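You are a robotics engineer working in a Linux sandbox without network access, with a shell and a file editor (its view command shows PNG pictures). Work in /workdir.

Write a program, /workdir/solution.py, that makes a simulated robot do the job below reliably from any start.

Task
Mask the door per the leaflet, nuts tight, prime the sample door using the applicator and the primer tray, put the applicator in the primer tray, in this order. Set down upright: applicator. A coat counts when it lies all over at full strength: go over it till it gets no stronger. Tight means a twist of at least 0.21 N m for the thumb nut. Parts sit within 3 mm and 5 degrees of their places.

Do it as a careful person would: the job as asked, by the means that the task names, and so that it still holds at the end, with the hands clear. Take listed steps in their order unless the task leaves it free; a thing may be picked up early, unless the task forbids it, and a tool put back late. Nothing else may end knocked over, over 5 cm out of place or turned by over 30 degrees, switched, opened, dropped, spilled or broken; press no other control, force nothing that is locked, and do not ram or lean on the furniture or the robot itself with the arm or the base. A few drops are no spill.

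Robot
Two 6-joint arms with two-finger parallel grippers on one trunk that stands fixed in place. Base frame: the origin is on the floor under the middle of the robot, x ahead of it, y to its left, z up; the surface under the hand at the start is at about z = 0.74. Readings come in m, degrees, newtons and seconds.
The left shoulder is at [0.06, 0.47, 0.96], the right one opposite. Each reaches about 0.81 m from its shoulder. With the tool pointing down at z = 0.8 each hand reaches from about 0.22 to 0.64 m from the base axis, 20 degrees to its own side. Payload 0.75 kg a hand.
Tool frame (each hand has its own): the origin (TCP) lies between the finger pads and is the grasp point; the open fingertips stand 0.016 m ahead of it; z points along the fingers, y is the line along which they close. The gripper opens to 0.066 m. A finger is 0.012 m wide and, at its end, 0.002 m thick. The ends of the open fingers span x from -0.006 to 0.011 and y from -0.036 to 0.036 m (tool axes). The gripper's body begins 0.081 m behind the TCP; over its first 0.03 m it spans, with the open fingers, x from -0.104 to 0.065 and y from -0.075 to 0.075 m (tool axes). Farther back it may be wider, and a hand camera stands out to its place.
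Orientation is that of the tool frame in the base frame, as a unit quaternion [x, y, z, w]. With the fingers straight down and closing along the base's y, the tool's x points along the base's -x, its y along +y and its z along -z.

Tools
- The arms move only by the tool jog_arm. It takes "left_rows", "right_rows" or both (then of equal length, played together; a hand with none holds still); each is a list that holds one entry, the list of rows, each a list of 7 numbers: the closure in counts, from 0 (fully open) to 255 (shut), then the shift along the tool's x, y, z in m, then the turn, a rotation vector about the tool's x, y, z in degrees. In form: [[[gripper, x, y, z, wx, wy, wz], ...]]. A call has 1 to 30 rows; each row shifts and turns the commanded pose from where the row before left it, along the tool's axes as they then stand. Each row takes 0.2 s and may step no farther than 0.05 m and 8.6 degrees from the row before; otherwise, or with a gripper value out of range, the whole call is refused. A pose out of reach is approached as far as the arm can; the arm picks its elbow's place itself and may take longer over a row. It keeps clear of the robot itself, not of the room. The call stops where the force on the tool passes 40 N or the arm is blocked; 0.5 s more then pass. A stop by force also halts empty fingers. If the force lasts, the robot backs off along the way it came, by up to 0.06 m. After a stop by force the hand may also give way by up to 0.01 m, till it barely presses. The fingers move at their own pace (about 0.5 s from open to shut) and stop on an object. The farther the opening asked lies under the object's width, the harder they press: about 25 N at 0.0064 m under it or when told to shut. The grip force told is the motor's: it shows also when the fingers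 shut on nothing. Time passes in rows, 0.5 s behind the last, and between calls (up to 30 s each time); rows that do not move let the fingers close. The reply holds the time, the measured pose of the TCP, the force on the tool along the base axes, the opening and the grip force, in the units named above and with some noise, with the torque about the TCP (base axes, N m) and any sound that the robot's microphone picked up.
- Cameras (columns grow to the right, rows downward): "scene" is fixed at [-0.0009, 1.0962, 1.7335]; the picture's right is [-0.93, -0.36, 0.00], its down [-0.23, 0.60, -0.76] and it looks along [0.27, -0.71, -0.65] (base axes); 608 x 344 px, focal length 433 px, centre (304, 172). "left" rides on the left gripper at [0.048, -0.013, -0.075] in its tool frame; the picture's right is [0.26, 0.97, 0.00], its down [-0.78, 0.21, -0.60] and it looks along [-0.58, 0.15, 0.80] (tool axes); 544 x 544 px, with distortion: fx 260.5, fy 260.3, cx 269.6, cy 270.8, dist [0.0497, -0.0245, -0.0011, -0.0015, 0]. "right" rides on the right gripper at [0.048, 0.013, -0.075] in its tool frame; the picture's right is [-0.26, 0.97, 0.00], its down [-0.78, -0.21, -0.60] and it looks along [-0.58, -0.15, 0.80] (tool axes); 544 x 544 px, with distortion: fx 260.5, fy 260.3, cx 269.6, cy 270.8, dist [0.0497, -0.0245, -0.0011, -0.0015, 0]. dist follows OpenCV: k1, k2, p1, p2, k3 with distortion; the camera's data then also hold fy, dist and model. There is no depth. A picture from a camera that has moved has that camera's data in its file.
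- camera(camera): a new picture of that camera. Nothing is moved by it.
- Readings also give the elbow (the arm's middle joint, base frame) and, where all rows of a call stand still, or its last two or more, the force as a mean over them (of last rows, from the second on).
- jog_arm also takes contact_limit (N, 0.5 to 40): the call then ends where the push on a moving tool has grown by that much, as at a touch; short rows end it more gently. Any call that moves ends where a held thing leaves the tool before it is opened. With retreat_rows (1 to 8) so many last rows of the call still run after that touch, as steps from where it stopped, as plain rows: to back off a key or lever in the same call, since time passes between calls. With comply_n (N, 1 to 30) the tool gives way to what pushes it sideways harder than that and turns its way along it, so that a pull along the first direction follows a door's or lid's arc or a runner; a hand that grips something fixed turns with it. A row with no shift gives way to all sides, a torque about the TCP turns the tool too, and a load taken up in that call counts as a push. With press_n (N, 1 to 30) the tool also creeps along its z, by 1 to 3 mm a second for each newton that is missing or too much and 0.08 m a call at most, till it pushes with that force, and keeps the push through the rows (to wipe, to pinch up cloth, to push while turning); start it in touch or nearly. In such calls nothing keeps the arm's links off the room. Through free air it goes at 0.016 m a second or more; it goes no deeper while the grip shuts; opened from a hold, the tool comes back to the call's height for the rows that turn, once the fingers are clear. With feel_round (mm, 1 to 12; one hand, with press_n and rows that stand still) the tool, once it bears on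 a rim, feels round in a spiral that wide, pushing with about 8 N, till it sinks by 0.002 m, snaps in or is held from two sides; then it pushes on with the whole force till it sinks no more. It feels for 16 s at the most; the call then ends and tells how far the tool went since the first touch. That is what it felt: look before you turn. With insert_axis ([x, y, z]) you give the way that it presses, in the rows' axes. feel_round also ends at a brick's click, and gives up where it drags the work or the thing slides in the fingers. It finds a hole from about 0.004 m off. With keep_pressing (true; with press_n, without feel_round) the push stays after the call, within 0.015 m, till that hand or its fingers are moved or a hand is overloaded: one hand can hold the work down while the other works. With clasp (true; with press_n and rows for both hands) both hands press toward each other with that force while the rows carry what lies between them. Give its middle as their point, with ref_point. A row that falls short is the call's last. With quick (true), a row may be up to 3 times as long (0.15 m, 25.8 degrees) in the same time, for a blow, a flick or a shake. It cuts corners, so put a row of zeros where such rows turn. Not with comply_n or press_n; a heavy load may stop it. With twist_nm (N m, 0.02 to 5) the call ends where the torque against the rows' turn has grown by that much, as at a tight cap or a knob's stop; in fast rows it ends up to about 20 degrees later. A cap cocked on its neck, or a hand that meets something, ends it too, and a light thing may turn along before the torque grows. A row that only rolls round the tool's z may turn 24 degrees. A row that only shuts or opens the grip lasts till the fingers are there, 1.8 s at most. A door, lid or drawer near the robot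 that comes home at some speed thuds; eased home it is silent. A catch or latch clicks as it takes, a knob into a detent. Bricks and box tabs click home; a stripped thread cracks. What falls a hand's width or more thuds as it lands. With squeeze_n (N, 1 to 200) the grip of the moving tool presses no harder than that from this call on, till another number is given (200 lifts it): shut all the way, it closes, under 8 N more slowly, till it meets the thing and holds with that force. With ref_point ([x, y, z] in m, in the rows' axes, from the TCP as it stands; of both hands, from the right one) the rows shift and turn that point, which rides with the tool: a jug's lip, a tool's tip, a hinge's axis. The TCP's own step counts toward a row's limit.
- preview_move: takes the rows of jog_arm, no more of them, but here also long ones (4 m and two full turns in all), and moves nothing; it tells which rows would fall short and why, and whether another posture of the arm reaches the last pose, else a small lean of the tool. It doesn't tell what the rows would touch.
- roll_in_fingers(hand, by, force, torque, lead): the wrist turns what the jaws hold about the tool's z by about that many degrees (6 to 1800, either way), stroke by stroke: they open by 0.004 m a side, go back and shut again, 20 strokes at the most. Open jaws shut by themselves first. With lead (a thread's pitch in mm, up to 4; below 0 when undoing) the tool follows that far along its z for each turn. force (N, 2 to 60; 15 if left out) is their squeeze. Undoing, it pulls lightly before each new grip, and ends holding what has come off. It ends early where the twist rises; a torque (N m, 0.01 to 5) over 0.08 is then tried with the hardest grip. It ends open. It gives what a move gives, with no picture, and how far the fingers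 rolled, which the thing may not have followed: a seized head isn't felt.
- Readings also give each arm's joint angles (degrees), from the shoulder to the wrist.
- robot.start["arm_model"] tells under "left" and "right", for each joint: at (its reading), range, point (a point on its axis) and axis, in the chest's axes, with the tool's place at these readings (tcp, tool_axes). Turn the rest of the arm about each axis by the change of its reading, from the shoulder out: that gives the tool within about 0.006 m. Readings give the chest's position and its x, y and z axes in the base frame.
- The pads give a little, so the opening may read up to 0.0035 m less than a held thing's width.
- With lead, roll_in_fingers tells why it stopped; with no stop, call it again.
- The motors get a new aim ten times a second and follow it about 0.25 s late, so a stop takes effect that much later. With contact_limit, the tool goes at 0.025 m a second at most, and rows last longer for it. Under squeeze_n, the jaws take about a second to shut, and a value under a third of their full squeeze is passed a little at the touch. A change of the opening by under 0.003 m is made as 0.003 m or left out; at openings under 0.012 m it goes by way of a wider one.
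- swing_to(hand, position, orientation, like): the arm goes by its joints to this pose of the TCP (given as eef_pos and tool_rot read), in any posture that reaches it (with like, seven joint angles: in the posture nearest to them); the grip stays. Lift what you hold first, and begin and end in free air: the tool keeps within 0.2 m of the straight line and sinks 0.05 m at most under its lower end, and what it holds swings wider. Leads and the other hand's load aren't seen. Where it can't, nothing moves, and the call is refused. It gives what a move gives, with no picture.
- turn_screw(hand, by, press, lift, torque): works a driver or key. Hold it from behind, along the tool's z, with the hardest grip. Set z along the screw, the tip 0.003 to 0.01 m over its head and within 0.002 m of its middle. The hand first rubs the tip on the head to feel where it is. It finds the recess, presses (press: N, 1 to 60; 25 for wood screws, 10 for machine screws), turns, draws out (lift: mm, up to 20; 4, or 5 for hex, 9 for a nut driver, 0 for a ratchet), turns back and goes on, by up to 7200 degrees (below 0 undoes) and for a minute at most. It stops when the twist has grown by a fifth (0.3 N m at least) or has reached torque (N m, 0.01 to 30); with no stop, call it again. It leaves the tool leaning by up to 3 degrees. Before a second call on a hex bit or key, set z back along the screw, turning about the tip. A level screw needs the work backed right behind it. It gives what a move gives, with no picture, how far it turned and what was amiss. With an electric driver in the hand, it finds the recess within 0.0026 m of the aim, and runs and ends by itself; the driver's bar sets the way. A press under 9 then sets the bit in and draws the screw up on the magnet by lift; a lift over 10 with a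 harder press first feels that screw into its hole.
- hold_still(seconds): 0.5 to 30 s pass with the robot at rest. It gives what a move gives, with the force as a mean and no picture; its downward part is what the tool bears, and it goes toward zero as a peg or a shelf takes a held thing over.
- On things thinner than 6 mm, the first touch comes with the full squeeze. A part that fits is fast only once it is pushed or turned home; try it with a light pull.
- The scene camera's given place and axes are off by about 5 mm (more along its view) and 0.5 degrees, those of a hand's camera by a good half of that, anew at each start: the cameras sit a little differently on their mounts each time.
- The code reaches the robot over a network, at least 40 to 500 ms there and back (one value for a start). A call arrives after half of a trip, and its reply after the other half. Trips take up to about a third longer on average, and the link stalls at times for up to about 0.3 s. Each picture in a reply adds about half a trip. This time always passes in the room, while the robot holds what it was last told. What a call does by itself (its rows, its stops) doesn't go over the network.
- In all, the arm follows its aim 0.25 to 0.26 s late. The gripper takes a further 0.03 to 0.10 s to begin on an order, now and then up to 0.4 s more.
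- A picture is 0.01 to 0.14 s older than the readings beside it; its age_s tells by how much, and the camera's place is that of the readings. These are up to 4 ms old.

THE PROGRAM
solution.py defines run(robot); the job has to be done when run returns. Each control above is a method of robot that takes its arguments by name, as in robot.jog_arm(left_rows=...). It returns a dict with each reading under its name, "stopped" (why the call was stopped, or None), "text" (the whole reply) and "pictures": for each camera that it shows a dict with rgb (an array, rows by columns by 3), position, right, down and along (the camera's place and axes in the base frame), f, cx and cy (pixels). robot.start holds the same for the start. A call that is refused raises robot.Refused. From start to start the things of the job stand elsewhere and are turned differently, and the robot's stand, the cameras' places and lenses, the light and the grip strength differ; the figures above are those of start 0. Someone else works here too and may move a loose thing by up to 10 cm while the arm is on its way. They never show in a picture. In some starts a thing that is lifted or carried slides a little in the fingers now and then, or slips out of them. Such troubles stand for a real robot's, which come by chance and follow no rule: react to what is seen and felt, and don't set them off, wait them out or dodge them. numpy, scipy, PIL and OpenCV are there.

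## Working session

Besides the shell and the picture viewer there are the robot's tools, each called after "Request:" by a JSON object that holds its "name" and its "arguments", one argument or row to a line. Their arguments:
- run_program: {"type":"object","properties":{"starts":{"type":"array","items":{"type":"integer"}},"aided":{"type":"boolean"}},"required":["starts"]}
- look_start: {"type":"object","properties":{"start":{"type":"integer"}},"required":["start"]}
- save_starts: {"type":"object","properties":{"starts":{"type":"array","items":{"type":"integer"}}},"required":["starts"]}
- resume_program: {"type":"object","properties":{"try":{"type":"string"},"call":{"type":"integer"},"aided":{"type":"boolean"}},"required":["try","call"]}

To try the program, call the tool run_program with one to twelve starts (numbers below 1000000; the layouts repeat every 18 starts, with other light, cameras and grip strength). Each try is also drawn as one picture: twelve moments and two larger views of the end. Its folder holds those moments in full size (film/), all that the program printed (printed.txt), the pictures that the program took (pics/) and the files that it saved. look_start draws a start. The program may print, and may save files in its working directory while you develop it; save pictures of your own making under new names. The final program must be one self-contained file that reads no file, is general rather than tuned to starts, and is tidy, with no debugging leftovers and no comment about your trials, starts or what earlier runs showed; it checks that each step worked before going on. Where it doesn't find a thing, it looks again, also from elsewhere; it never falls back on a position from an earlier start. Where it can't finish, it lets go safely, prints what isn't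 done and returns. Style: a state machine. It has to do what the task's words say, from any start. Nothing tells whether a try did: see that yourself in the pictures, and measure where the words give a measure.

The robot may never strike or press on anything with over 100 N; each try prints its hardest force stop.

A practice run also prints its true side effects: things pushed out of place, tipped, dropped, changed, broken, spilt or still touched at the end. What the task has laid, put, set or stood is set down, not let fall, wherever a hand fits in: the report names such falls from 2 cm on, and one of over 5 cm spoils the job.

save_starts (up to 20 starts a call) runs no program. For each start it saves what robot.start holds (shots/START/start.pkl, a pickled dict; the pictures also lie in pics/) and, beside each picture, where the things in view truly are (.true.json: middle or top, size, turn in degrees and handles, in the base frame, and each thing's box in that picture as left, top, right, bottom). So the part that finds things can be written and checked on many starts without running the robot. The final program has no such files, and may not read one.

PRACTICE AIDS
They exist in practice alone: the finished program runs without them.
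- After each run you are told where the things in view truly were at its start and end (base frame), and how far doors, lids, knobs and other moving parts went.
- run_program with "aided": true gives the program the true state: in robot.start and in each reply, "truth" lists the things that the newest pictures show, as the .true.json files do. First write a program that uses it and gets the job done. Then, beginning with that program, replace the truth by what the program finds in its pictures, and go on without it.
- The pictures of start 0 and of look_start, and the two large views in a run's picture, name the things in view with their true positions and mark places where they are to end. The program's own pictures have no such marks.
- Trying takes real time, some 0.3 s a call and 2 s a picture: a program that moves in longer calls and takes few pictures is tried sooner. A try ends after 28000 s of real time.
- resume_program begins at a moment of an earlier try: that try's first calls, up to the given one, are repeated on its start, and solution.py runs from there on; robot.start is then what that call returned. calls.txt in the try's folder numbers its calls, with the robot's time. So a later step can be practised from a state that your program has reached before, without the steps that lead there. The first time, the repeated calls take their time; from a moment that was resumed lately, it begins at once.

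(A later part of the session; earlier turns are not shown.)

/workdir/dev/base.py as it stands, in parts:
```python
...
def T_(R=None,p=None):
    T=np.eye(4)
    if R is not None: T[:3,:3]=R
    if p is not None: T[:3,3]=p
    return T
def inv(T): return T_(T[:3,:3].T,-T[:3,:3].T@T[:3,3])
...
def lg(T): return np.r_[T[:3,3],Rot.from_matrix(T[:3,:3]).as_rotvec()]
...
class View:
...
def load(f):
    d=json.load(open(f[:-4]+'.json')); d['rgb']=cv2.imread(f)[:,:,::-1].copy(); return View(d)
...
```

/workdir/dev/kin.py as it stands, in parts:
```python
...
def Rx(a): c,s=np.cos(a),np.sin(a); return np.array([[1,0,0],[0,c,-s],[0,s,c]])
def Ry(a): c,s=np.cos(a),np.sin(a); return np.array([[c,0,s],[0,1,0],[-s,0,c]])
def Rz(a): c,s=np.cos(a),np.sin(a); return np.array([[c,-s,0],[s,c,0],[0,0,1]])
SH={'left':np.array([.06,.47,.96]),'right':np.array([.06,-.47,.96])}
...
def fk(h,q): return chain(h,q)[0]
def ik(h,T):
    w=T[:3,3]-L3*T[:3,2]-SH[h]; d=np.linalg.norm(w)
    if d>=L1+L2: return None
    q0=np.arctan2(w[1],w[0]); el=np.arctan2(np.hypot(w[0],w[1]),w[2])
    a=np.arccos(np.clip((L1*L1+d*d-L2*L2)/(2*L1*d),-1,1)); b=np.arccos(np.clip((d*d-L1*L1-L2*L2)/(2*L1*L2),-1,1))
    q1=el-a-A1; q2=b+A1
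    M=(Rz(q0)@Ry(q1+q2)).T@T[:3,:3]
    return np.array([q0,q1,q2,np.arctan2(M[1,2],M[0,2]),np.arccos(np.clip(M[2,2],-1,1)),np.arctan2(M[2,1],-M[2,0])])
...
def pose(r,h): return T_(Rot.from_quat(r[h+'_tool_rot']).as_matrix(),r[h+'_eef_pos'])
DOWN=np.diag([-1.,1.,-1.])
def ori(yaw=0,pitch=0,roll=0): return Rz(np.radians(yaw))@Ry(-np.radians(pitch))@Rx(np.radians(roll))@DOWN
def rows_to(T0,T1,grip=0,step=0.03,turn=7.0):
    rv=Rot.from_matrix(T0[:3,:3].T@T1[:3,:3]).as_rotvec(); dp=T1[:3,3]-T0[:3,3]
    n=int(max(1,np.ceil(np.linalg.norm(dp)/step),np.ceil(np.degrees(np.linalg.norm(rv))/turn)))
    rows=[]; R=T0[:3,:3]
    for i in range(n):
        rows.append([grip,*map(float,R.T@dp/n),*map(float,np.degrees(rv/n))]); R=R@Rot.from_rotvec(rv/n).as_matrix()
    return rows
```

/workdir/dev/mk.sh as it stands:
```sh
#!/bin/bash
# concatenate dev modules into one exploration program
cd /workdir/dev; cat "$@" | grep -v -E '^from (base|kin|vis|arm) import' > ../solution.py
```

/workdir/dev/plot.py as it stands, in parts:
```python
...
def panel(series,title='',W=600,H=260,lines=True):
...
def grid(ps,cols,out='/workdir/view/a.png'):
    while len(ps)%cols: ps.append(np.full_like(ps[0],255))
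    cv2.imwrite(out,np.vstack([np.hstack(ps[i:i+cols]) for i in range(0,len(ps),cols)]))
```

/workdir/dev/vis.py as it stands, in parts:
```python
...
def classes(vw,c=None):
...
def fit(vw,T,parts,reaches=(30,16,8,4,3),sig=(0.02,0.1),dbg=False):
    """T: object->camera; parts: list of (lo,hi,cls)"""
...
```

View /workdir/view/a.png

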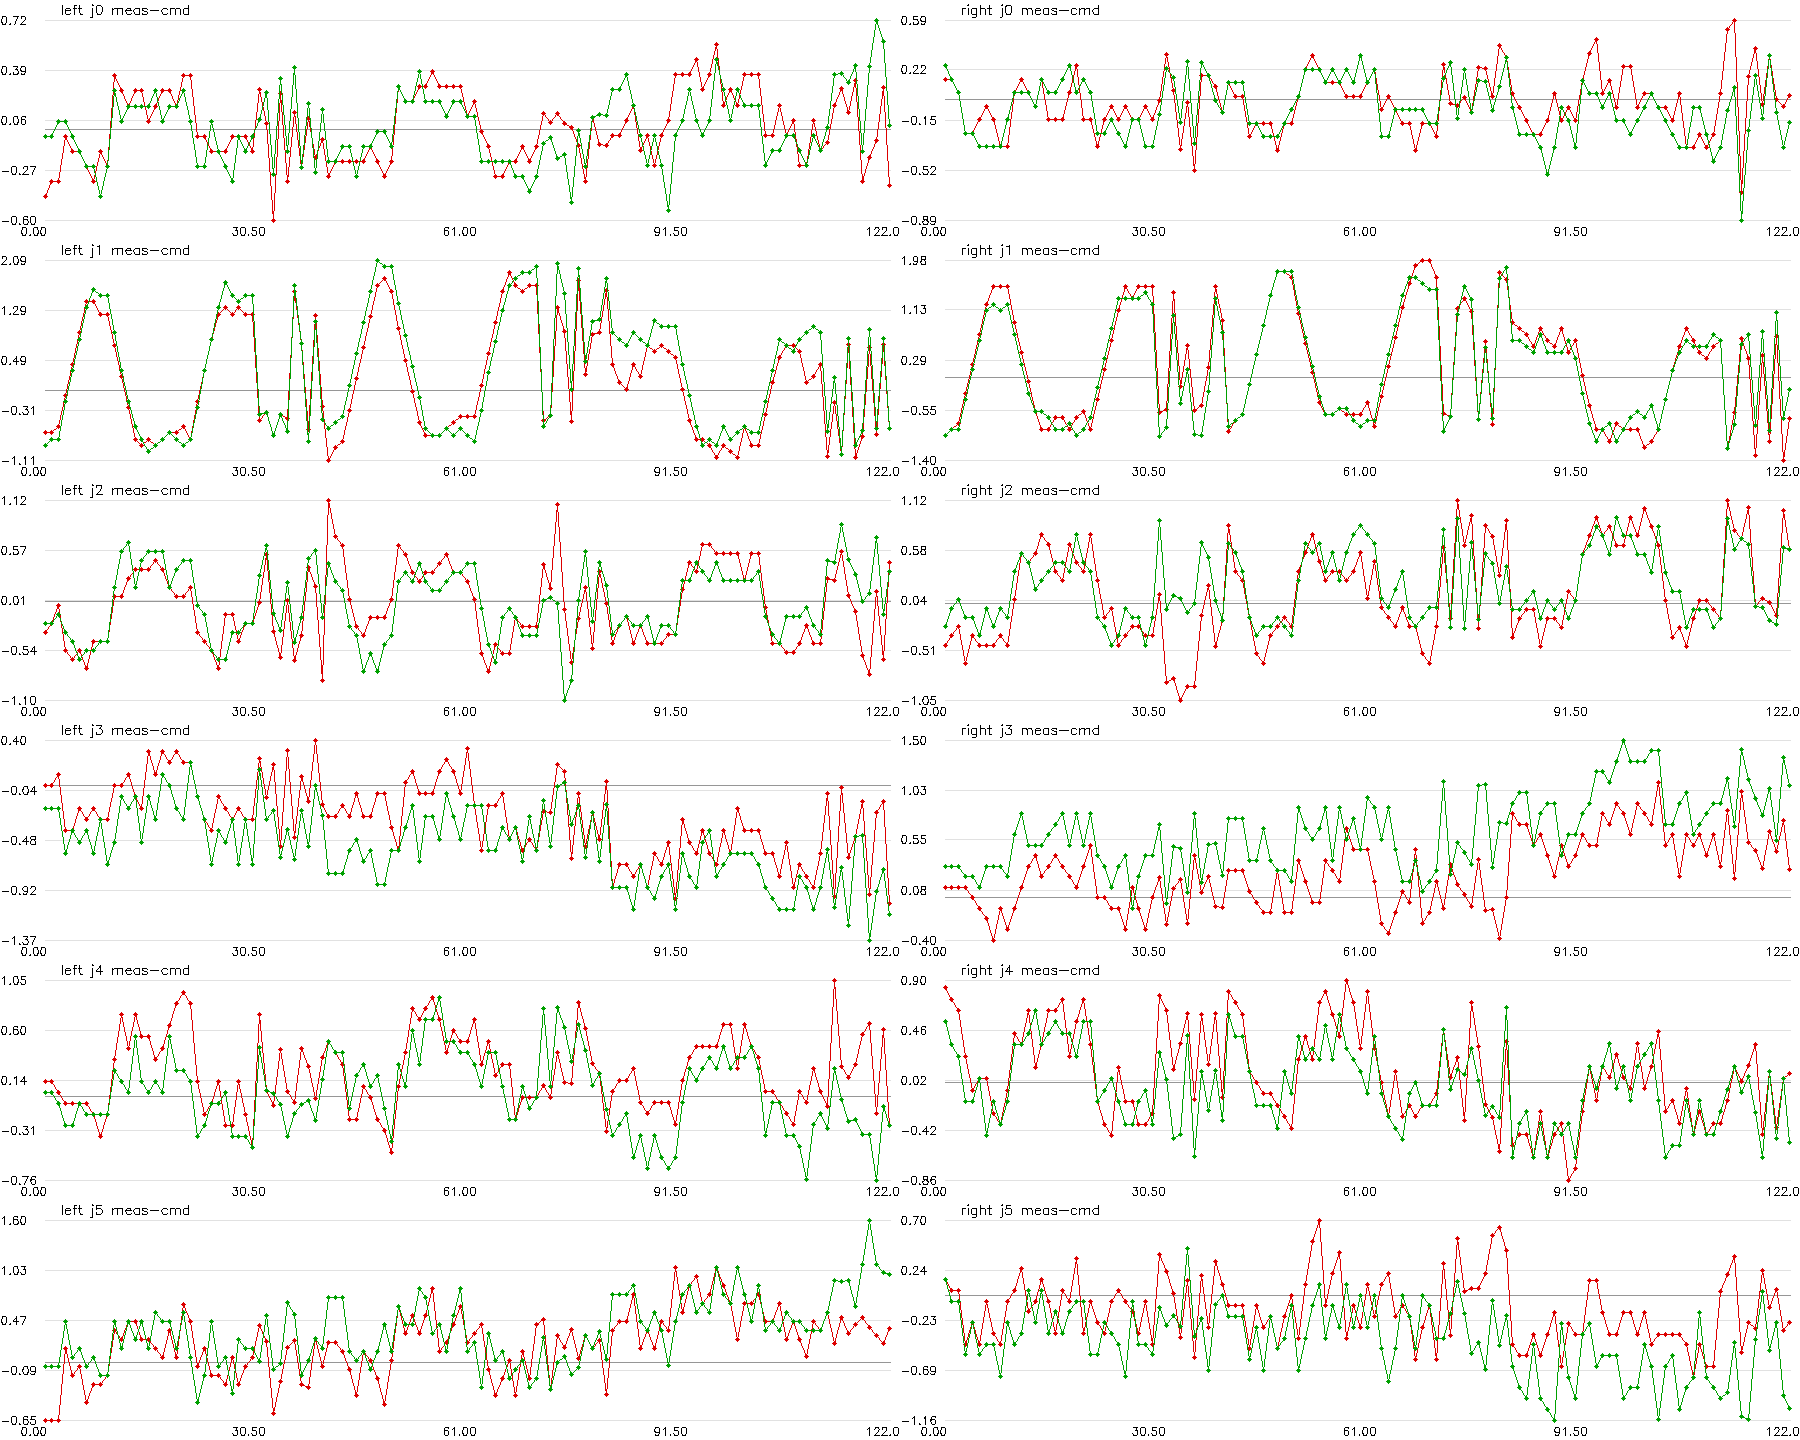

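```bash
cd /workdir/dev; cat > e3.py <<'EOF'
from kin import *
def run(robot):
    rng=np.random.default_rng(0); r=robot.start
    cmd={h:pose(r,h) for h in SH}; log=[]
    def go(Ts,tag,still=0):
        kw={h+'_rows':rows_to(cmd[h],T) for h,T in Ts.items()}
        n=max(map(len,kw.values()))+still
        kw={k:[v+[[0]*7]*(n-len(v))] for k,v in kw.items()}
        r=robot.jog_arm(**kw); cmd.update(Ts); r.pop('truth',None); log.append((tag,dict(cmd),r)); return r
    T0={'left':T_(ori(-30,10),(.45,.2,.86)),'right':T_(ori(30,10),(.45,-.2,.86))}
    go(T0,'base'); go(T0,'still',3)
    q0={h:ik(h,T0[h]) for h in SH}
    seq=list(np.arange(.1,1.25,.1))+list(np.arange(1.1,-.05,-.1))
    for m in ([1,0,0,0,0,1],[0,0,1,1,0,0],[0,1,0,0,1,0]):
        for a in seq:
            go({h:fk(h,q0[h]+np.radians(a)*np.array(m)) for h in SH},'ramp')
    for k in range(12):
        q={h:q0[h]+np.radians(rng.normal(size=6)*0.5) for h in SH}
        kw={}
        for h in SH:
            rows=[]; T=cmd[h]
            for i,a in enumerate([1,-.85,.7,-.55,.4,-.28,.18,-.1,0]):
                T1=fk(h,q[h]+a*np.radians([.6,2.0,1.0,.6,.8,.6])); rows+=rows_to(T,T1,step=.05)+[[0]*7]; T=T1
            kw[h+'_rows']=[rows]; cmd[h]=T
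        r=robot.jog_arm(**kw); r.pop('truth',None); log.append(('dither',dict(cmd),r))
    pickle.dump(log,open('log.pkl','wb'))
EOF
./mk.sh base.py kin.py e3.py
```

```text
(no output)
```

Request:
{"name": "run_program", "arguments": {
  "starts": [2,4],
  "aided": true
}}

```text
start 2: the program ran to its end; ended at 129 s after 86 calls; force stops 0; side effects: none; picture: runs/004_start2/film.png
truly, at the start (base frame, m): end shield middle [0.425, 0.319, 0.75], turned -92.0 degrees; side shield middle [0.384, 0.418, 0.751], turned -1.0 degrees; end shield middle [0.348, -0.057, 0.75], turned -80.0 degrees; side shield middle [0.382, 0.622, 0.751], turned 29.0 degrees; thumb nut middle [0.386, -0.304, 0.754], turned -116.0 degrees; thumb nut middle [0.668, -0.171, 0.754], turned -67.0 degrees; applicator middle [0.28, -0.173, 0.769], turned 23.0 degrees; sample door middle [0.395, 0.13, 0.761], turned -90.0 degrees; primer tray middle [0.485, -0.185, 0.749], turned -90.0 degrees; mask tray top [0.485, -0.185, 0.744], turned -90.0 degrees; leaflet middle [0.689, 0.13, 0.873], turned -95.0 degrees
truly, at the end (base frame, m): end shield middle [0.425, 0.319, 0.75], turned -92.0 degrees; side shield middle [0.384, 0.418, 0.751], turned -1.0 degrees; end shield middle [0.348, -0.057, 0.75], turned -80.0 degrees; side shield middle [0.382, 0.622, 0.751], turned 29.0 degrees; thumb nut middle [0.386, -0.304, 0.754], turned -116.0 degrees; thumb nut middle [0.668, -0.171, 0.754], turned -67.0 degrees; applicator middle [0.28, -0.173, 0.769], turned 23.0 degrees; sample door middle [0.395, 0.13, 0.761], turned -90.0 degrees; primer tray middle [0.485, -0.185, 0.749], turned -90.0 degrees; mask tray top [0.485, -0.185, 0.744], turned -90.0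 degrees; leaflet middle [0.689, 0.13, 0.873], turned -95.0 degrees; painted swatch middle [0.815, -0.39, 0.749], turned -76.0 degrees

start 4: the program ran to its end; ended at 118 s after 86 calls; force stops 0; side effects: none; picture: runs/004_start4/film.png
truly, at the start (base frame, m): end shield middle [0.412, 0.353, 0.75], turned -88.0 degrees; side shield middle [0.575, 0.448, 0.751], turned -3.0 degrees; end shield middle [0.434, -0.033, 0.75], turned -91.0 degrees; side shield middle [0.436, 0.632, 0.751], turned -39.0 degrees; thumb nut middle [0.419, -0.12, 0.754], turned -175.0 degrees; thumb nut middle [0.284, 0.093, 0.754], turned -22.0 degrees; applicator middle [0.448, -0.364, 0.769], turned 130.0 degrees; sample door middle [0.445, 0.13, 0.761], turned -90.0 degrees; primer tray middle [0.458, -0.229, 0.749], turned 174.0 degrees; mask tray top [0.458, -0.229, 0.744], turned 174.0 degrees
truly, at the end (base frame, m): end shield middle [0.412, 0.353, 0.75], turned -88.0 degrees; side shield middle [0.575, 0.448, 0.751], turned -3.0 degrees; end shield middle [0.434, -0.033, 0.75], turned -91.0 degrees; side shield middle [0.436, 0.632, 0.751], turned -39.0 degrees; thumb nut middle [0.419, -0.12, 0.754], turned -175.0 degrees; thumb nut middle [0.284, 0.093, 0.754], turned -22.0 degrees; applicator middle [0.448, -0.364, 0.769], turned 130.0 degrees; sample door middle [0.445, 0.13, 0.761], turned -90.0 degrees; primer tray middle [0.458, -0.229, 0.749], turned 174.0 degrees; mask tray top [0.458, -0.229, 0.744], turned 174.0 degrees; leaflet middle [0.756, 0.038, 0.873], turned -94.0 degrees
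```

```bash
cd /workdir/dev; cat > m6.py <<'EOF'
from kin import *
from plot import *
ps=[]
L=[pickle.load(open(f'../runs/004_start{s}/log.pkl','rb')) for s in (2,4)]
for j in range(6):
  for h in SH:
    ser=[]
    for log in L:
        e=np.array([np.degrees(ik(h,pose(r,h)))[j] for t,c,r in log]); ser.append((np.arange(len(e)),e-e[1]))
    e=np.array([np.degrees(ik(h,c[h]))[j] for t,c,r in log]); ser.append((np.arange(len(e)),e-e[1]))
    ps.append(panel(ser,f'{h} j{j} meas, cmd',900,260))
grid(ps,2)
EOF
python3 m6.py
```

```text
(no output)
```

View /workdir/view/a.png

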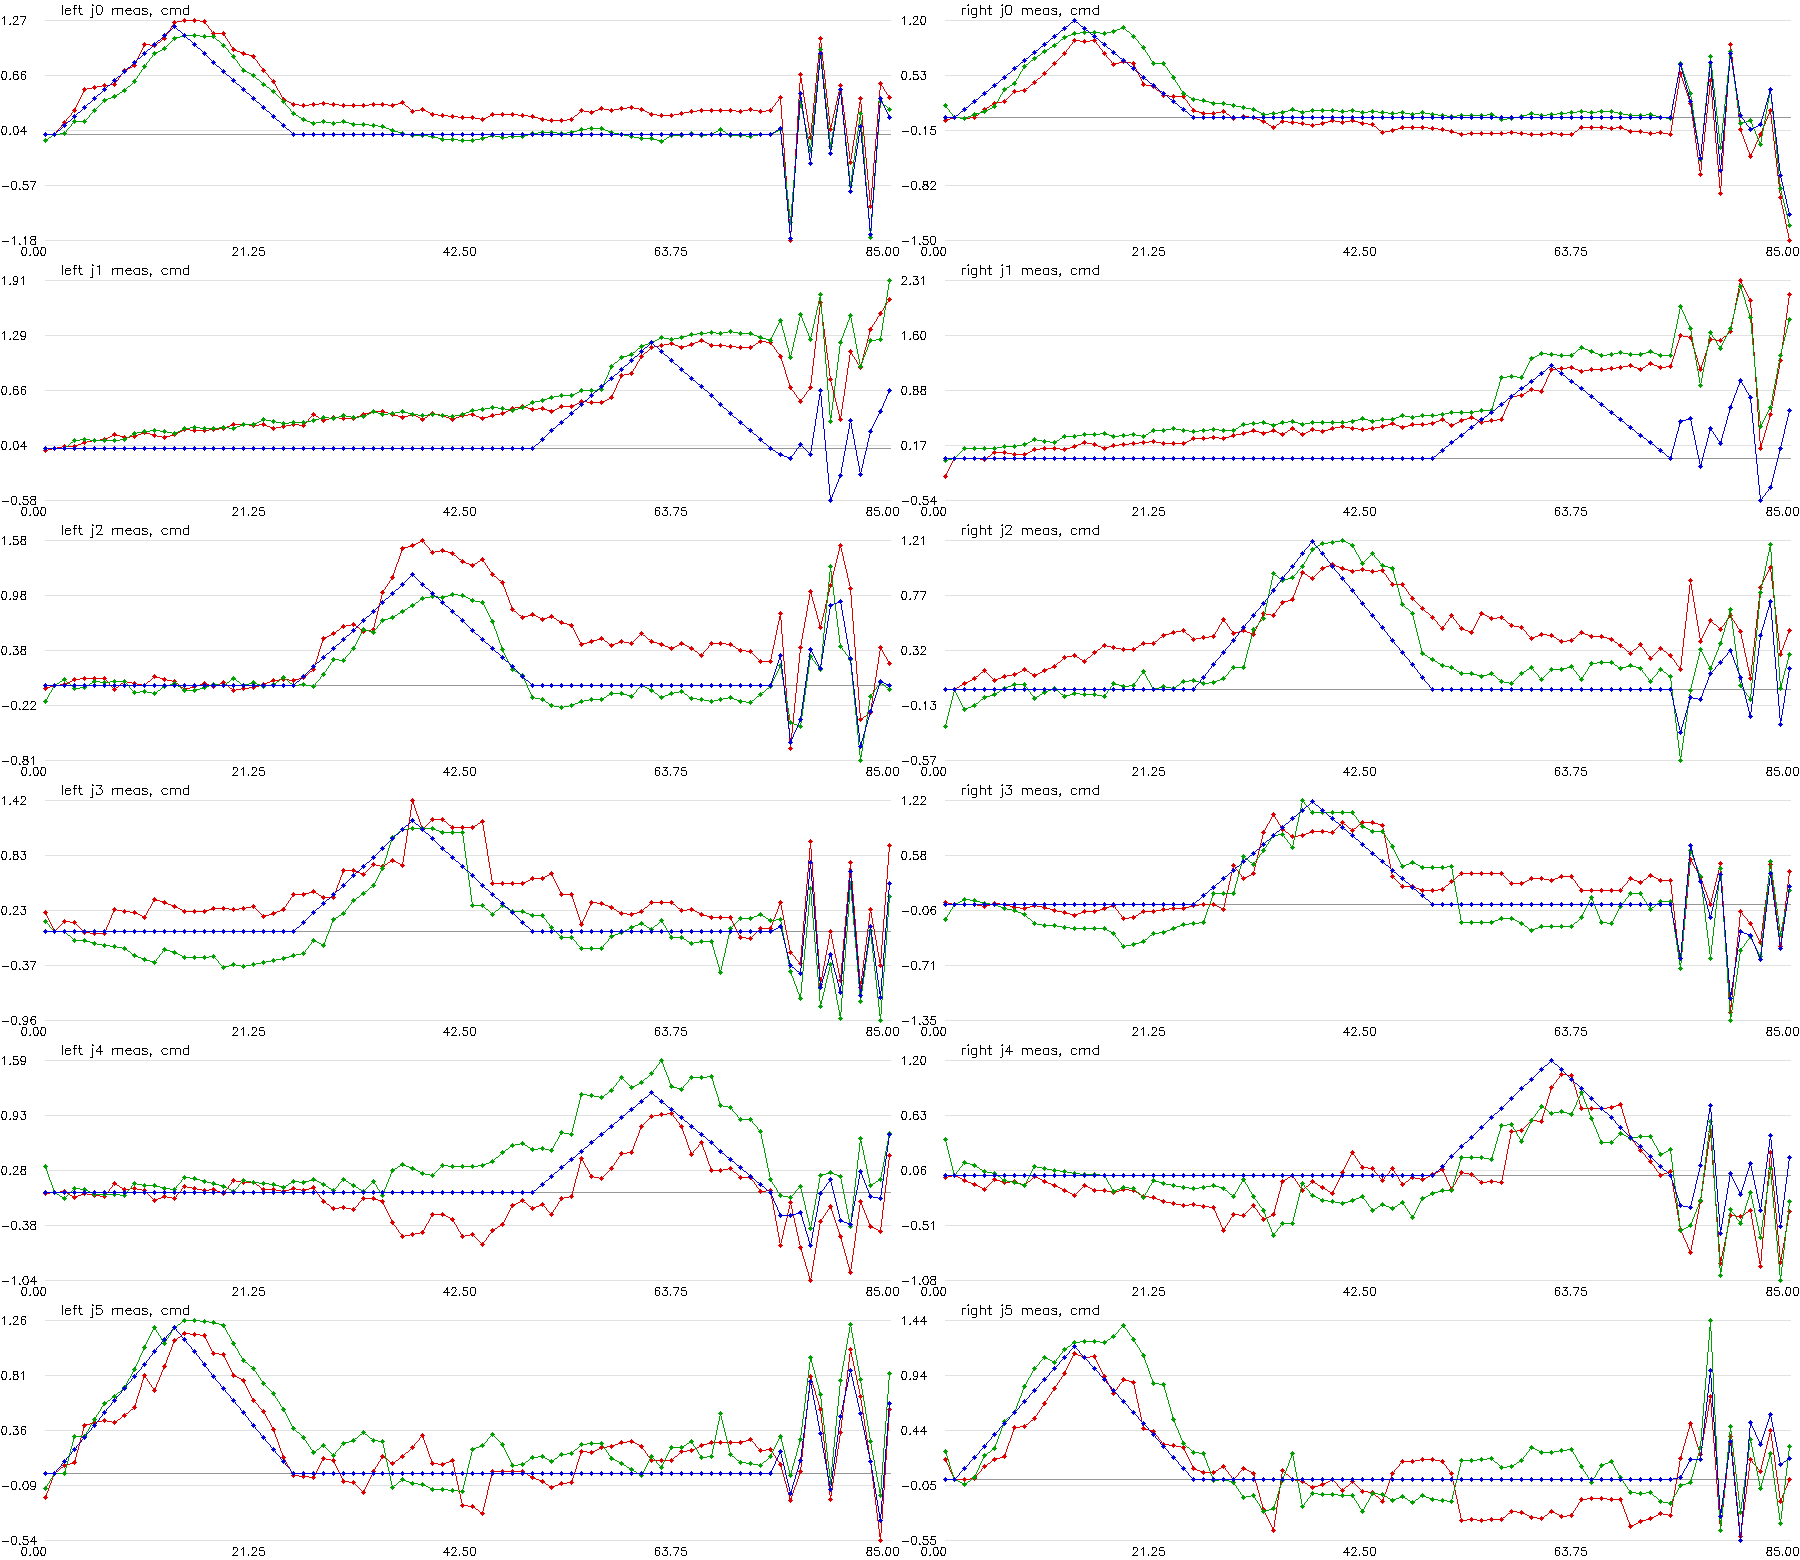

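```bash
cd /workdir/dev; cat > e4.py <<'EOF'
from kin import *
def run(robot):
    rng=np.random.default_rng(1); r=robot.start
    door=np.array([t for t in r['truth'] if t['name']=='sample door'][0]['centre'])
    cmd={h:pose(r,h) for h in SH}; log=[]; st={'r':r}
    def go(h,T,grip=0):
        rows=rows_to(cmd[h],T,grip,step=.04,turn=8)
        r=robot.jog_arm(**{h+'_rows':[rows+[[grip]+[0]*6]]}); cmd[h]=T; r.pop('truth',None); st['r']=r; return r
    def cam(h,tag):
        p=robot.camera(camera=h); log.append((tag,h,cmd[h],st['r'],p['pictures'][h]))
    park={'left':T_(ori(-20,0),(.33,.45,1.0)),'right':T_(ori(20,0),(.33,-.45,1.0))}
    for h in SH: go(h,park[h])
    for h in SH:
        for g in (0,60,120,160,200,255,0):
            go(h,park[h],g); go(h,park[h],g); cam(h,'finger')
        n=0
        while n<26:
            az=np.degrees(np.arctan2(*(door-SH[h])[1::-1]))
            R=Rz(np.radians(az))@Ry(-np.radians(rng.uniform(-15,45)))@Rx(np.radians(rng.uniform(-25,25)))@Rz(np.radians(rng.uniform(-100,100)))@DOWN
            d=R@np.array([-np.sin(.3),0,np.cos(.3)])
            p=door-d*rng.uniform(.2,.33)-R@[.048,0,-.075]; T=T_(R,p); q=ik(h,T)
            if q is None or q[2]<.4 or q[4]<.35 or q[4]>2.0 or abs(q[5])>2.6 or abs(q[3])>1.6 or p[2]<.85 or p[0]>door[0]+.04 or abs(q[5]-ik(h,cmd[h])[5])>2.4: continue
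            if min((T@[x,y,-.081,1])[2] for x in(-.104,.065) for y in(-.075,.075))<.85 or max((T@[x,y,-.081,1])[0] for x in(-.104,.065) for y in(-.075,.075))>door[0]+.15: continue
            go(h,T); cam(h,'door'); n+=1
        go(h,park[h])
    pickle.dump((door,log),open('log.pkl','wb'))
EOF
./mk.sh base.py kin.py e4.py
```

```text
(no output)
```

Request:
{"name": "run_program", "arguments": {
  "starts": [0,2,7,16],
  "aided": true
}}

```text
start 0: the program ran to its end; ended at 204 s after 150 calls; force stops 0; side effects: none; picture: runs/005_start0/film.png
truly, at the start (base frame, m): end shield middle [0.543, 0.163, 0.75], turned -96.0 degrees; side shield middle [0.487, 0.269, 0.751], turned 2.0 degrees; end shield middle [0.571, -0.238, 0.75], turned 97.0 degrees; side shield middle [0.445, 0.459, 0.751], turned 103.0 degrees; thumb nut middle [0.608, -0.453, 0.754], turned -11.0 degrees; thumb nut middle [0.522, -0.396, 0.754], turned -41.0 degrees; applicator middle [0.334, -0.049, 0.769], turned 97.0 degrees; sample door middle [0.495, -0.02, 0.761], turned -90.0 degrees; primer tray middle [0.356, -0.283, 0.749], turned 86.0 degrees; mask tray top [0.356, -0.283, 0.744], turned 86.0 degrees
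truly, at the end (base frame, m): end shield middle [0.543, 0.163, 0.75], turned -96.0 degrees; side shield middle [0.487, 0.269, 0.751], turned 2.0 degrees; end shield middle [0.571, -0.238, 0.75], turned 97.0 degrees; side shield middle [0.445, 0.459, 0.751], turned 103.0 degrees; thumb nut middle [0.608, -0.453, 0.754], turned -11.0 degrees; thumb nut middle [0.522, -0.396, 0.754], turned -41.0 degrees; applicator middle [0.334, -0.049, 0.769], turned 97.0 degrees; sample door middle [0.495, -0.02, 0.761], turned -90.0 degrees; primer tray middle [0.356, -0.283, 0.749], turned 86.0 degrees; mask tray top [0.356, -0.283, 0.744], turned 86.0 degrees

start 2: the program ran to its end; ended at 204 s after 150 calls; force stops 0; side effects: none; picture: runs/005_start2/film.png
truly, at the start (base frame, m): end shield middle [0.425, 0.319, 0.75], turned -92.0 degrees; side shield middle [0.384, 0.418, 0.751], turned -1.0 degrees; end shield middle [0.348, -0.057, 0.75], turned -80.0 degrees; side shield middle [0.382, 0.622, 0.751], turned 29.0 degrees; thumb nut middle [0.386, -0.304, 0.754], turned -116.0 degrees; thumb nut middle [0.668, -0.171, 0.754], turned -67.0 degrees; applicator middle [0.28, -0.173, 0.769], turned 23.0 degrees; sample door middle [0.395, 0.13, 0.761], turned -90.0 degrees; primer tray middle [0.485, -0.185, 0.749], turned -90.0 degrees; mask tray top [0.485, -0.185, 0.744], turned -90.0 degrees; leaflet middle [0.689, 0.13, 0.873], turned -95.0 degrees
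truly, at the end (base frame, m): end shield middle [0.425, 0.319, 0.75], turned -92.0 degrees; side shield middle [0.384, 0.418, 0.751], turned -1.0 degrees; end shield middle [0.348, -0.057, 0.75], turned -80.0 degrees; side shield middle [0.382, 0.622, 0.751], turned 29.0 degrees; thumb nut middle [0.386, -0.304, 0.754], turned -116.0 degrees; thumb nut middle [0.668, -0.171, 0.754], turned -67.0 degrees; applicator middle [0.28, -0.173, 0.769], turned 23.0 degrees; sample door middle [0.395, 0.13, 0.761], turned -90.0 degrees; primer tray middle [0.485, -0.185, 0.749], turned -90.0 degrees; mask tray top [0.485, -0.185, 0.744], turned -90.0 degrees

start 7: the program ran to its end; ended at 186 s after 150 calls; force stops 0; side effects: none; picture: runs/005_start7/film.png
truly, at the start (base frame, m): end shield middle [0.483, 0.262, 0.75], turned -91.0 degrees; side shield middle [0.49, 0.371, 0.751], turned -5.0 degrees; end shield middle [0.44, -0.104, 0.75], turned -90.0 degrees; side shield middle [0.498, 0.532, 0.751], turned -8.0 degrees; thumb nut middle [0.372, -0.303, 0.754], turned -108.0 degrees; thumb nut middle [0.312, -0.275, 0.754], turned 54.0 degrees; applicator middle [0.452, -0.185, 0.769], turned -6.0 degrees; sample door middle [0.445, 0.08, 0.761], turned -90.0 degrees; primer tray middle [0.551, -0.314, 0.749], turned -115.0 degrees; mask tray top [0.551, -0.314, 0.744], turned -115.0 degrees
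truly, at the end (base frame, m): end shield middle [0.483, 0.262, 0.75], turned -91.0 degrees; side shield middle [0.49, 0.371, 0.751], turned -5.0 degrees; end shield middle [0.44, -0.104, 0.75], turned -90.0 degrees; side shield middle [0.498, 0.532, 0.751], turned -8.0 degrees; thumb nut middle [0.372, -0.303, 0.754], turned -108.0 degrees; thumb nut middle [0.312, -0.275, 0.754], turned 54.0 degrees; applicator middle [0.452, -0.185, 0.769], turned -6.0 degrees; sample door middle [0.445, 0.08, 0.761], turned -90.0 degrees; primer tray middle [0.551, -0.314, 0.749], turned -115.0 degrees; mask tray top [0.551, -0.314, 0.744], turned -115.0 degrees

start 16: the program ran to its end; ended at 246 s after 150 calls; force stops 0; side effects: none; picture: runs/005_start16/film.png
truly, at the start (base frame, m): end shield middle [0.378, 0.206, 0.75], turned 97.0 degrees; side shield middle [0.426, 0.313, 0.751], turned 4.0 degrees; end shield middle [0.425, -0.162, 0.75], turned -84.0 degrees; side shield middle [0.392, 0.498, 0.751], turned 47.0 degrees; thumb nut middle [0.388, -0.273, 0.754], turned 26.0 degrees; thumb nut middle [0.348, -0.398, 0.754], turned 168.0 degrees; applicator middle [0.24, -0.157, 0.769], turned -26.0 degrees; sample door middle [0.395, 0.03, 0.761], turned -90.0 degrees; primer tray middle [0.499, -0.288, 0.749], turned -117.0 degrees; mask tray top [0.499, -0.288, 0.744], turned -117.0 degrees
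truly, at the end (base frame, m): end shield middle [0.378, 0.206, 0.75], turned 97.0 degrees; side shield middle [0.426, 0.313, 0.751], turned 4.0 degrees; end shield middle [0.425, -0.162, 0.75], turned -84.0 degrees; side shield middle [0.392, 0.498, 0.751], turned 47.0 degrees; thumb nut middle [0.388, -0.273, 0.754], turned 26.0 degrees; thumb nut middle [0.348, -0.398, 0.754], turned 168.0 degrees; applicator middle [0.24, -0.157, 0.769], turned -26.0 degrees; sample door middle [0.395, 0.03, 0.761], turned -90.0 degrees; primer tray middle [0.499, -0.288, 0.749], turned -117.0 degrees; mask tray top [0.499, -0.288, 0.744], turned -117.0 degrees
```

```bash
cd /workdir/dev; cat > m7.py <<'EOF'
from vis import *
from kin import *
import glob
out=[]
for f in sorted(glob.glob('../runs/005_*/log.pkl')):
    door,log=pickle.load(open(f,'rb')); D=T_(None,door+[0,0,.009]); rec=[]
    for tag,h,cmd,r,p in log:
        if tag!='door': continue
        v=classes(View(p)); ft=fit(v,inv(v.T)@D,[((-.0895,-.1195,-.018),(.0895,.1195,0),'wood')],reaches=(40,30,16,8,4,3))
        if ft is None: print('none'); continue
        Tc=D@inv(ft['T']); e=lg(inv(v.T)@Tc); sd=np.sqrt(np.diag(np.linalg.inv(ft['H'])))
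        ft.pop('r')
        rec.append(dict(h=h,cmd=cmd,r=r,Tr=v.T,Tc=Tc,ft=ft,D=D,K=View({**p,'rgb':None})))
        if '_start0' in f: print(h,ft['n'],ft['free'],round(ft['rms'],2),np.round(e[:3]*1000,1),np.round(np.degrees(e[3:]),2),np.round(np.degrees(sd[3:].max()),2),r['stopped'])
    out.append(rec)
pickle.dump(out,open('cal.pkl','wb'))
EOF
python3 m7.py
```

```text
left 186 186 0.18 [-5.  -5.6  0.4] [-1.18  0.83 -3.26] 0.16 None
left 161 162 0.15 [ 0.2  2.2 -3.1] [ 0.72  0.47 -4.18] 0.13 None
left 160 197 0.26 [  9.2  -0.4 -11.9] [-1.26  1.45 -5.03] 0.14 None
left 145 174 0.18 [ 0.8 -3.5 -2.2] [ 1.23  2.23 -3.49] 0.12 None
left 132 162 0.14 [ 2.1 -3.4 -0.9] [ 1.28  2.21 -3.64] 0.1 None
left 129 179 0.17 [  2.4  -1.5 -10.2] [-0.39  2.9  -4.18] 0.11 None
left 117 154 0.25 [ 5.6 -6.7 -2.2] [-1.42  3.4  -3.29] 0.12 None
left 161 188 0.13 [ 2.7 -1.6  1.4] [ 1.17  3.32 -2.39] 0.1 None
left 149 151 0.15 [-0.4  3.7 -0.6] [ 0.63  1.63 -4.54] 0.09 None
left 153 159 0.16 [-2.4  4.6 -0.6] [-0.26  1.5  -4.77] 0.1 None
left 141 168 0.35 [ 0.7 -3.  -3.5] [ 0.18  2.31 -3.89] 0.11 None
left 144 167 0.22 [ 0.8 -0.2 -4.5] [-0.99  2.79 -4.15] 0.08 None
left 132 154 0.12 [ 2.2 -1.4  0.7] [ 1.57  2.5  -3.13] 0.12 None
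left 134 196 0.28 [12.5 -5.5 -6. ] [-1.05  2.41 -3.19] 0.11 None
left 139 169 0.13 [ 2.6 -3.  -0.2] [ 1.59  2.44 -3.01] 0.11 None
left 182 192 0.3 [-6.7 -6.  -2.1] [-0.66  1.35 -3.48] 0.13 None
left 155 165 0.12 [-1.8  5.2 -2.1] [ 2.24  1.97 -3.15] 0.13 None
left 153 172 0.34 [ 6.8 -7.  -6.7] [-1.93  0.32 -4.69] 0.24 None
left 139 152 0.28 [ 6.9 -3.7 -6. ] [-1.1   1.14 -5.12] 0.21 None
left 155 198 0.35 [ -1.2 -14.5 -12.2] [-2.79  2.95 -4.38] 0.15 None
left 178 182 0.31 [-0.3 -1.4 -3.3] [ 0.85  1.81 -3.6 ] 0.14 None
left 102 158 0.27 [  2.5  -9.2 -10.2] [-0.85  2.64 -3.38] 0.1 None
left 145 167 0.14 [ 1.2 -4.4 -1.4] [ 0.91  1.38 -3.89] 0.1 None
left 106 125 0.15 [-1.2  2.3  3.7] [ 1.03  3.85 -2.6 ] 0.12 None
left 118 140 0.16 [ 2.1 -1.3 -0.5] [ 0.55  2.61 -4.08] 0.1 None
left 125 125 0.09 [-2.2 -6.9 -0.3] [-1.94  1.   -3.23] 0.17 None
right 101 108 0.12 [ 1.  -6.6  7.3] [-0.5  -1.04 -2.25] 0.15 None
right 135 179 0.35 [-10.7 -15.2  -0.8] [-3.02  3.47 -0.05] 0.11 None
right 131 149 0.13 [-1.8 -5.8  6.2] [-1.29  1.56 -1.93] 0.09 None
right 122 122 0.16 [ 0.9 -6.7  8.9] [ 0.33 -1.79 -1.65] 0.1 None
right 137 148 0.16 [ 0.8 -2.8  5.9] [ 0.17 -0.73 -2.38] 0.11 None
right 124 126 0.18 [-1.2 -6.4  7.6] [-0.85  0.19 -2.44] 0.07 None
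right 121 174 0.25 [ -5.6 -15.9  -9.2] [-3.63  3.04 -1.91] 0.1 None
right 138 167 0.18 [ 0.2 -6.   6.6] [-1.42  0.25 -2.39] 0.11 None
right 130 133 0.17 [-0.6 -6.2  7.7] [-1.41  0.59 -2.16] 0.1 None
right 125 126 0.13 [ 0.7 -2.3  5.3] [ 0.51 -1.01 -1.98] 0.12 None
right 137 177 0.18 [-0.7 -6.   6.5] [-1.31  1.38 -2.06] 0.1 None
right 150 183 0.28 [10.5  0.6  3.9] [ 0.71 -0.79 -3.73] 0.12 None
right 168 173 0.3 [ 2.8 -5.9  5.4] [-0.1  -0.72 -2.71] 0.11 None
right 141 165 0.18 [ 0.5 -6.6  6.9] [-2.13  0.6  -1.56] 0.11 None
right 123 124 0.14 [ 0.7 -4.2  7.1] [ 0.45 -0.93 -2.06] 0.08 None
right 140 182 0.26 [13.6  1.1  3.3] [ 0.28 -1.22 -4.17] 0.11 None
right 176 178 0.2 [ 2.1 -5.1  7.2] [-0.44 -1.05 -2.31] 0.14 None
right 97 162 0.3 [ -7.  -13.7  -1.2] [-1.71  2.45 -2.81] 0.11 None
right 112 180 0.23 [ -9.2 -16.8  -4.2] [-3.51  2.84 -2.05] 0.11 None
right 122 138 0.17 [-0.1 -5.5  6.1] [-1.81  1.91 -0.97] 0.08 None
right 138 161 0.19 [ 0.5 -6.1  5.8] [-0.48  0.35 -2.68] 0.1 None
right 110 171 0.27 [ -7.9 -11.8  -0.1] [-3.2   2.01 -1.39] 0.14 None
right 147 161 0.3 [-1.4 -7.1  3.5] [ 1.24  0.29 -1.66] 0.2 None
right 136 169 0.31 [  4.  -13.9  -3.3] [-1.15 -0.02 -3.37] 0.12 None
right 134 195 0.31 [ -5.7 -16.6  -3. ] [-3.17  2.41 -1.4 ] 0.11 None
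right 127 130 0.12 [-1.  -6.8  9.4] [-1.99  0.23 -1.65] 0.16 None
```

```bash
cd /workdir/dev; cat > m8.py <<'EOF'
from vis import *
door,log=pickle.load(open('../runs/005_start0/log.pkl','rb')); rec=pickle.load(open('cal.pkl','rb'))[0]
L=[l for l in log if l[0]=='door']; ims=[]
for i in (2,13,19,32,44,46):
    v=View(L[i][4]); im=cv2.resize(v.rgb[:,:,::-1],None,fx=1.5,fy=1.5,interpolation=cv2.INTER_CUBIC)[:600].copy()
    ft=rec[i]['ft']
    for q in ft['q']: cv2.circle(im,tuple(((q+.5)*1.5).astype(int)),1,(0,0,255),-1)
    ims.append(im)
cv2.imwrite('../view/a.png',np.vstack([np.hstack(ims[k:k+2]) for k in(0,2,4)]))
EOF
python3 m8.py
```

```text
(no output)
```

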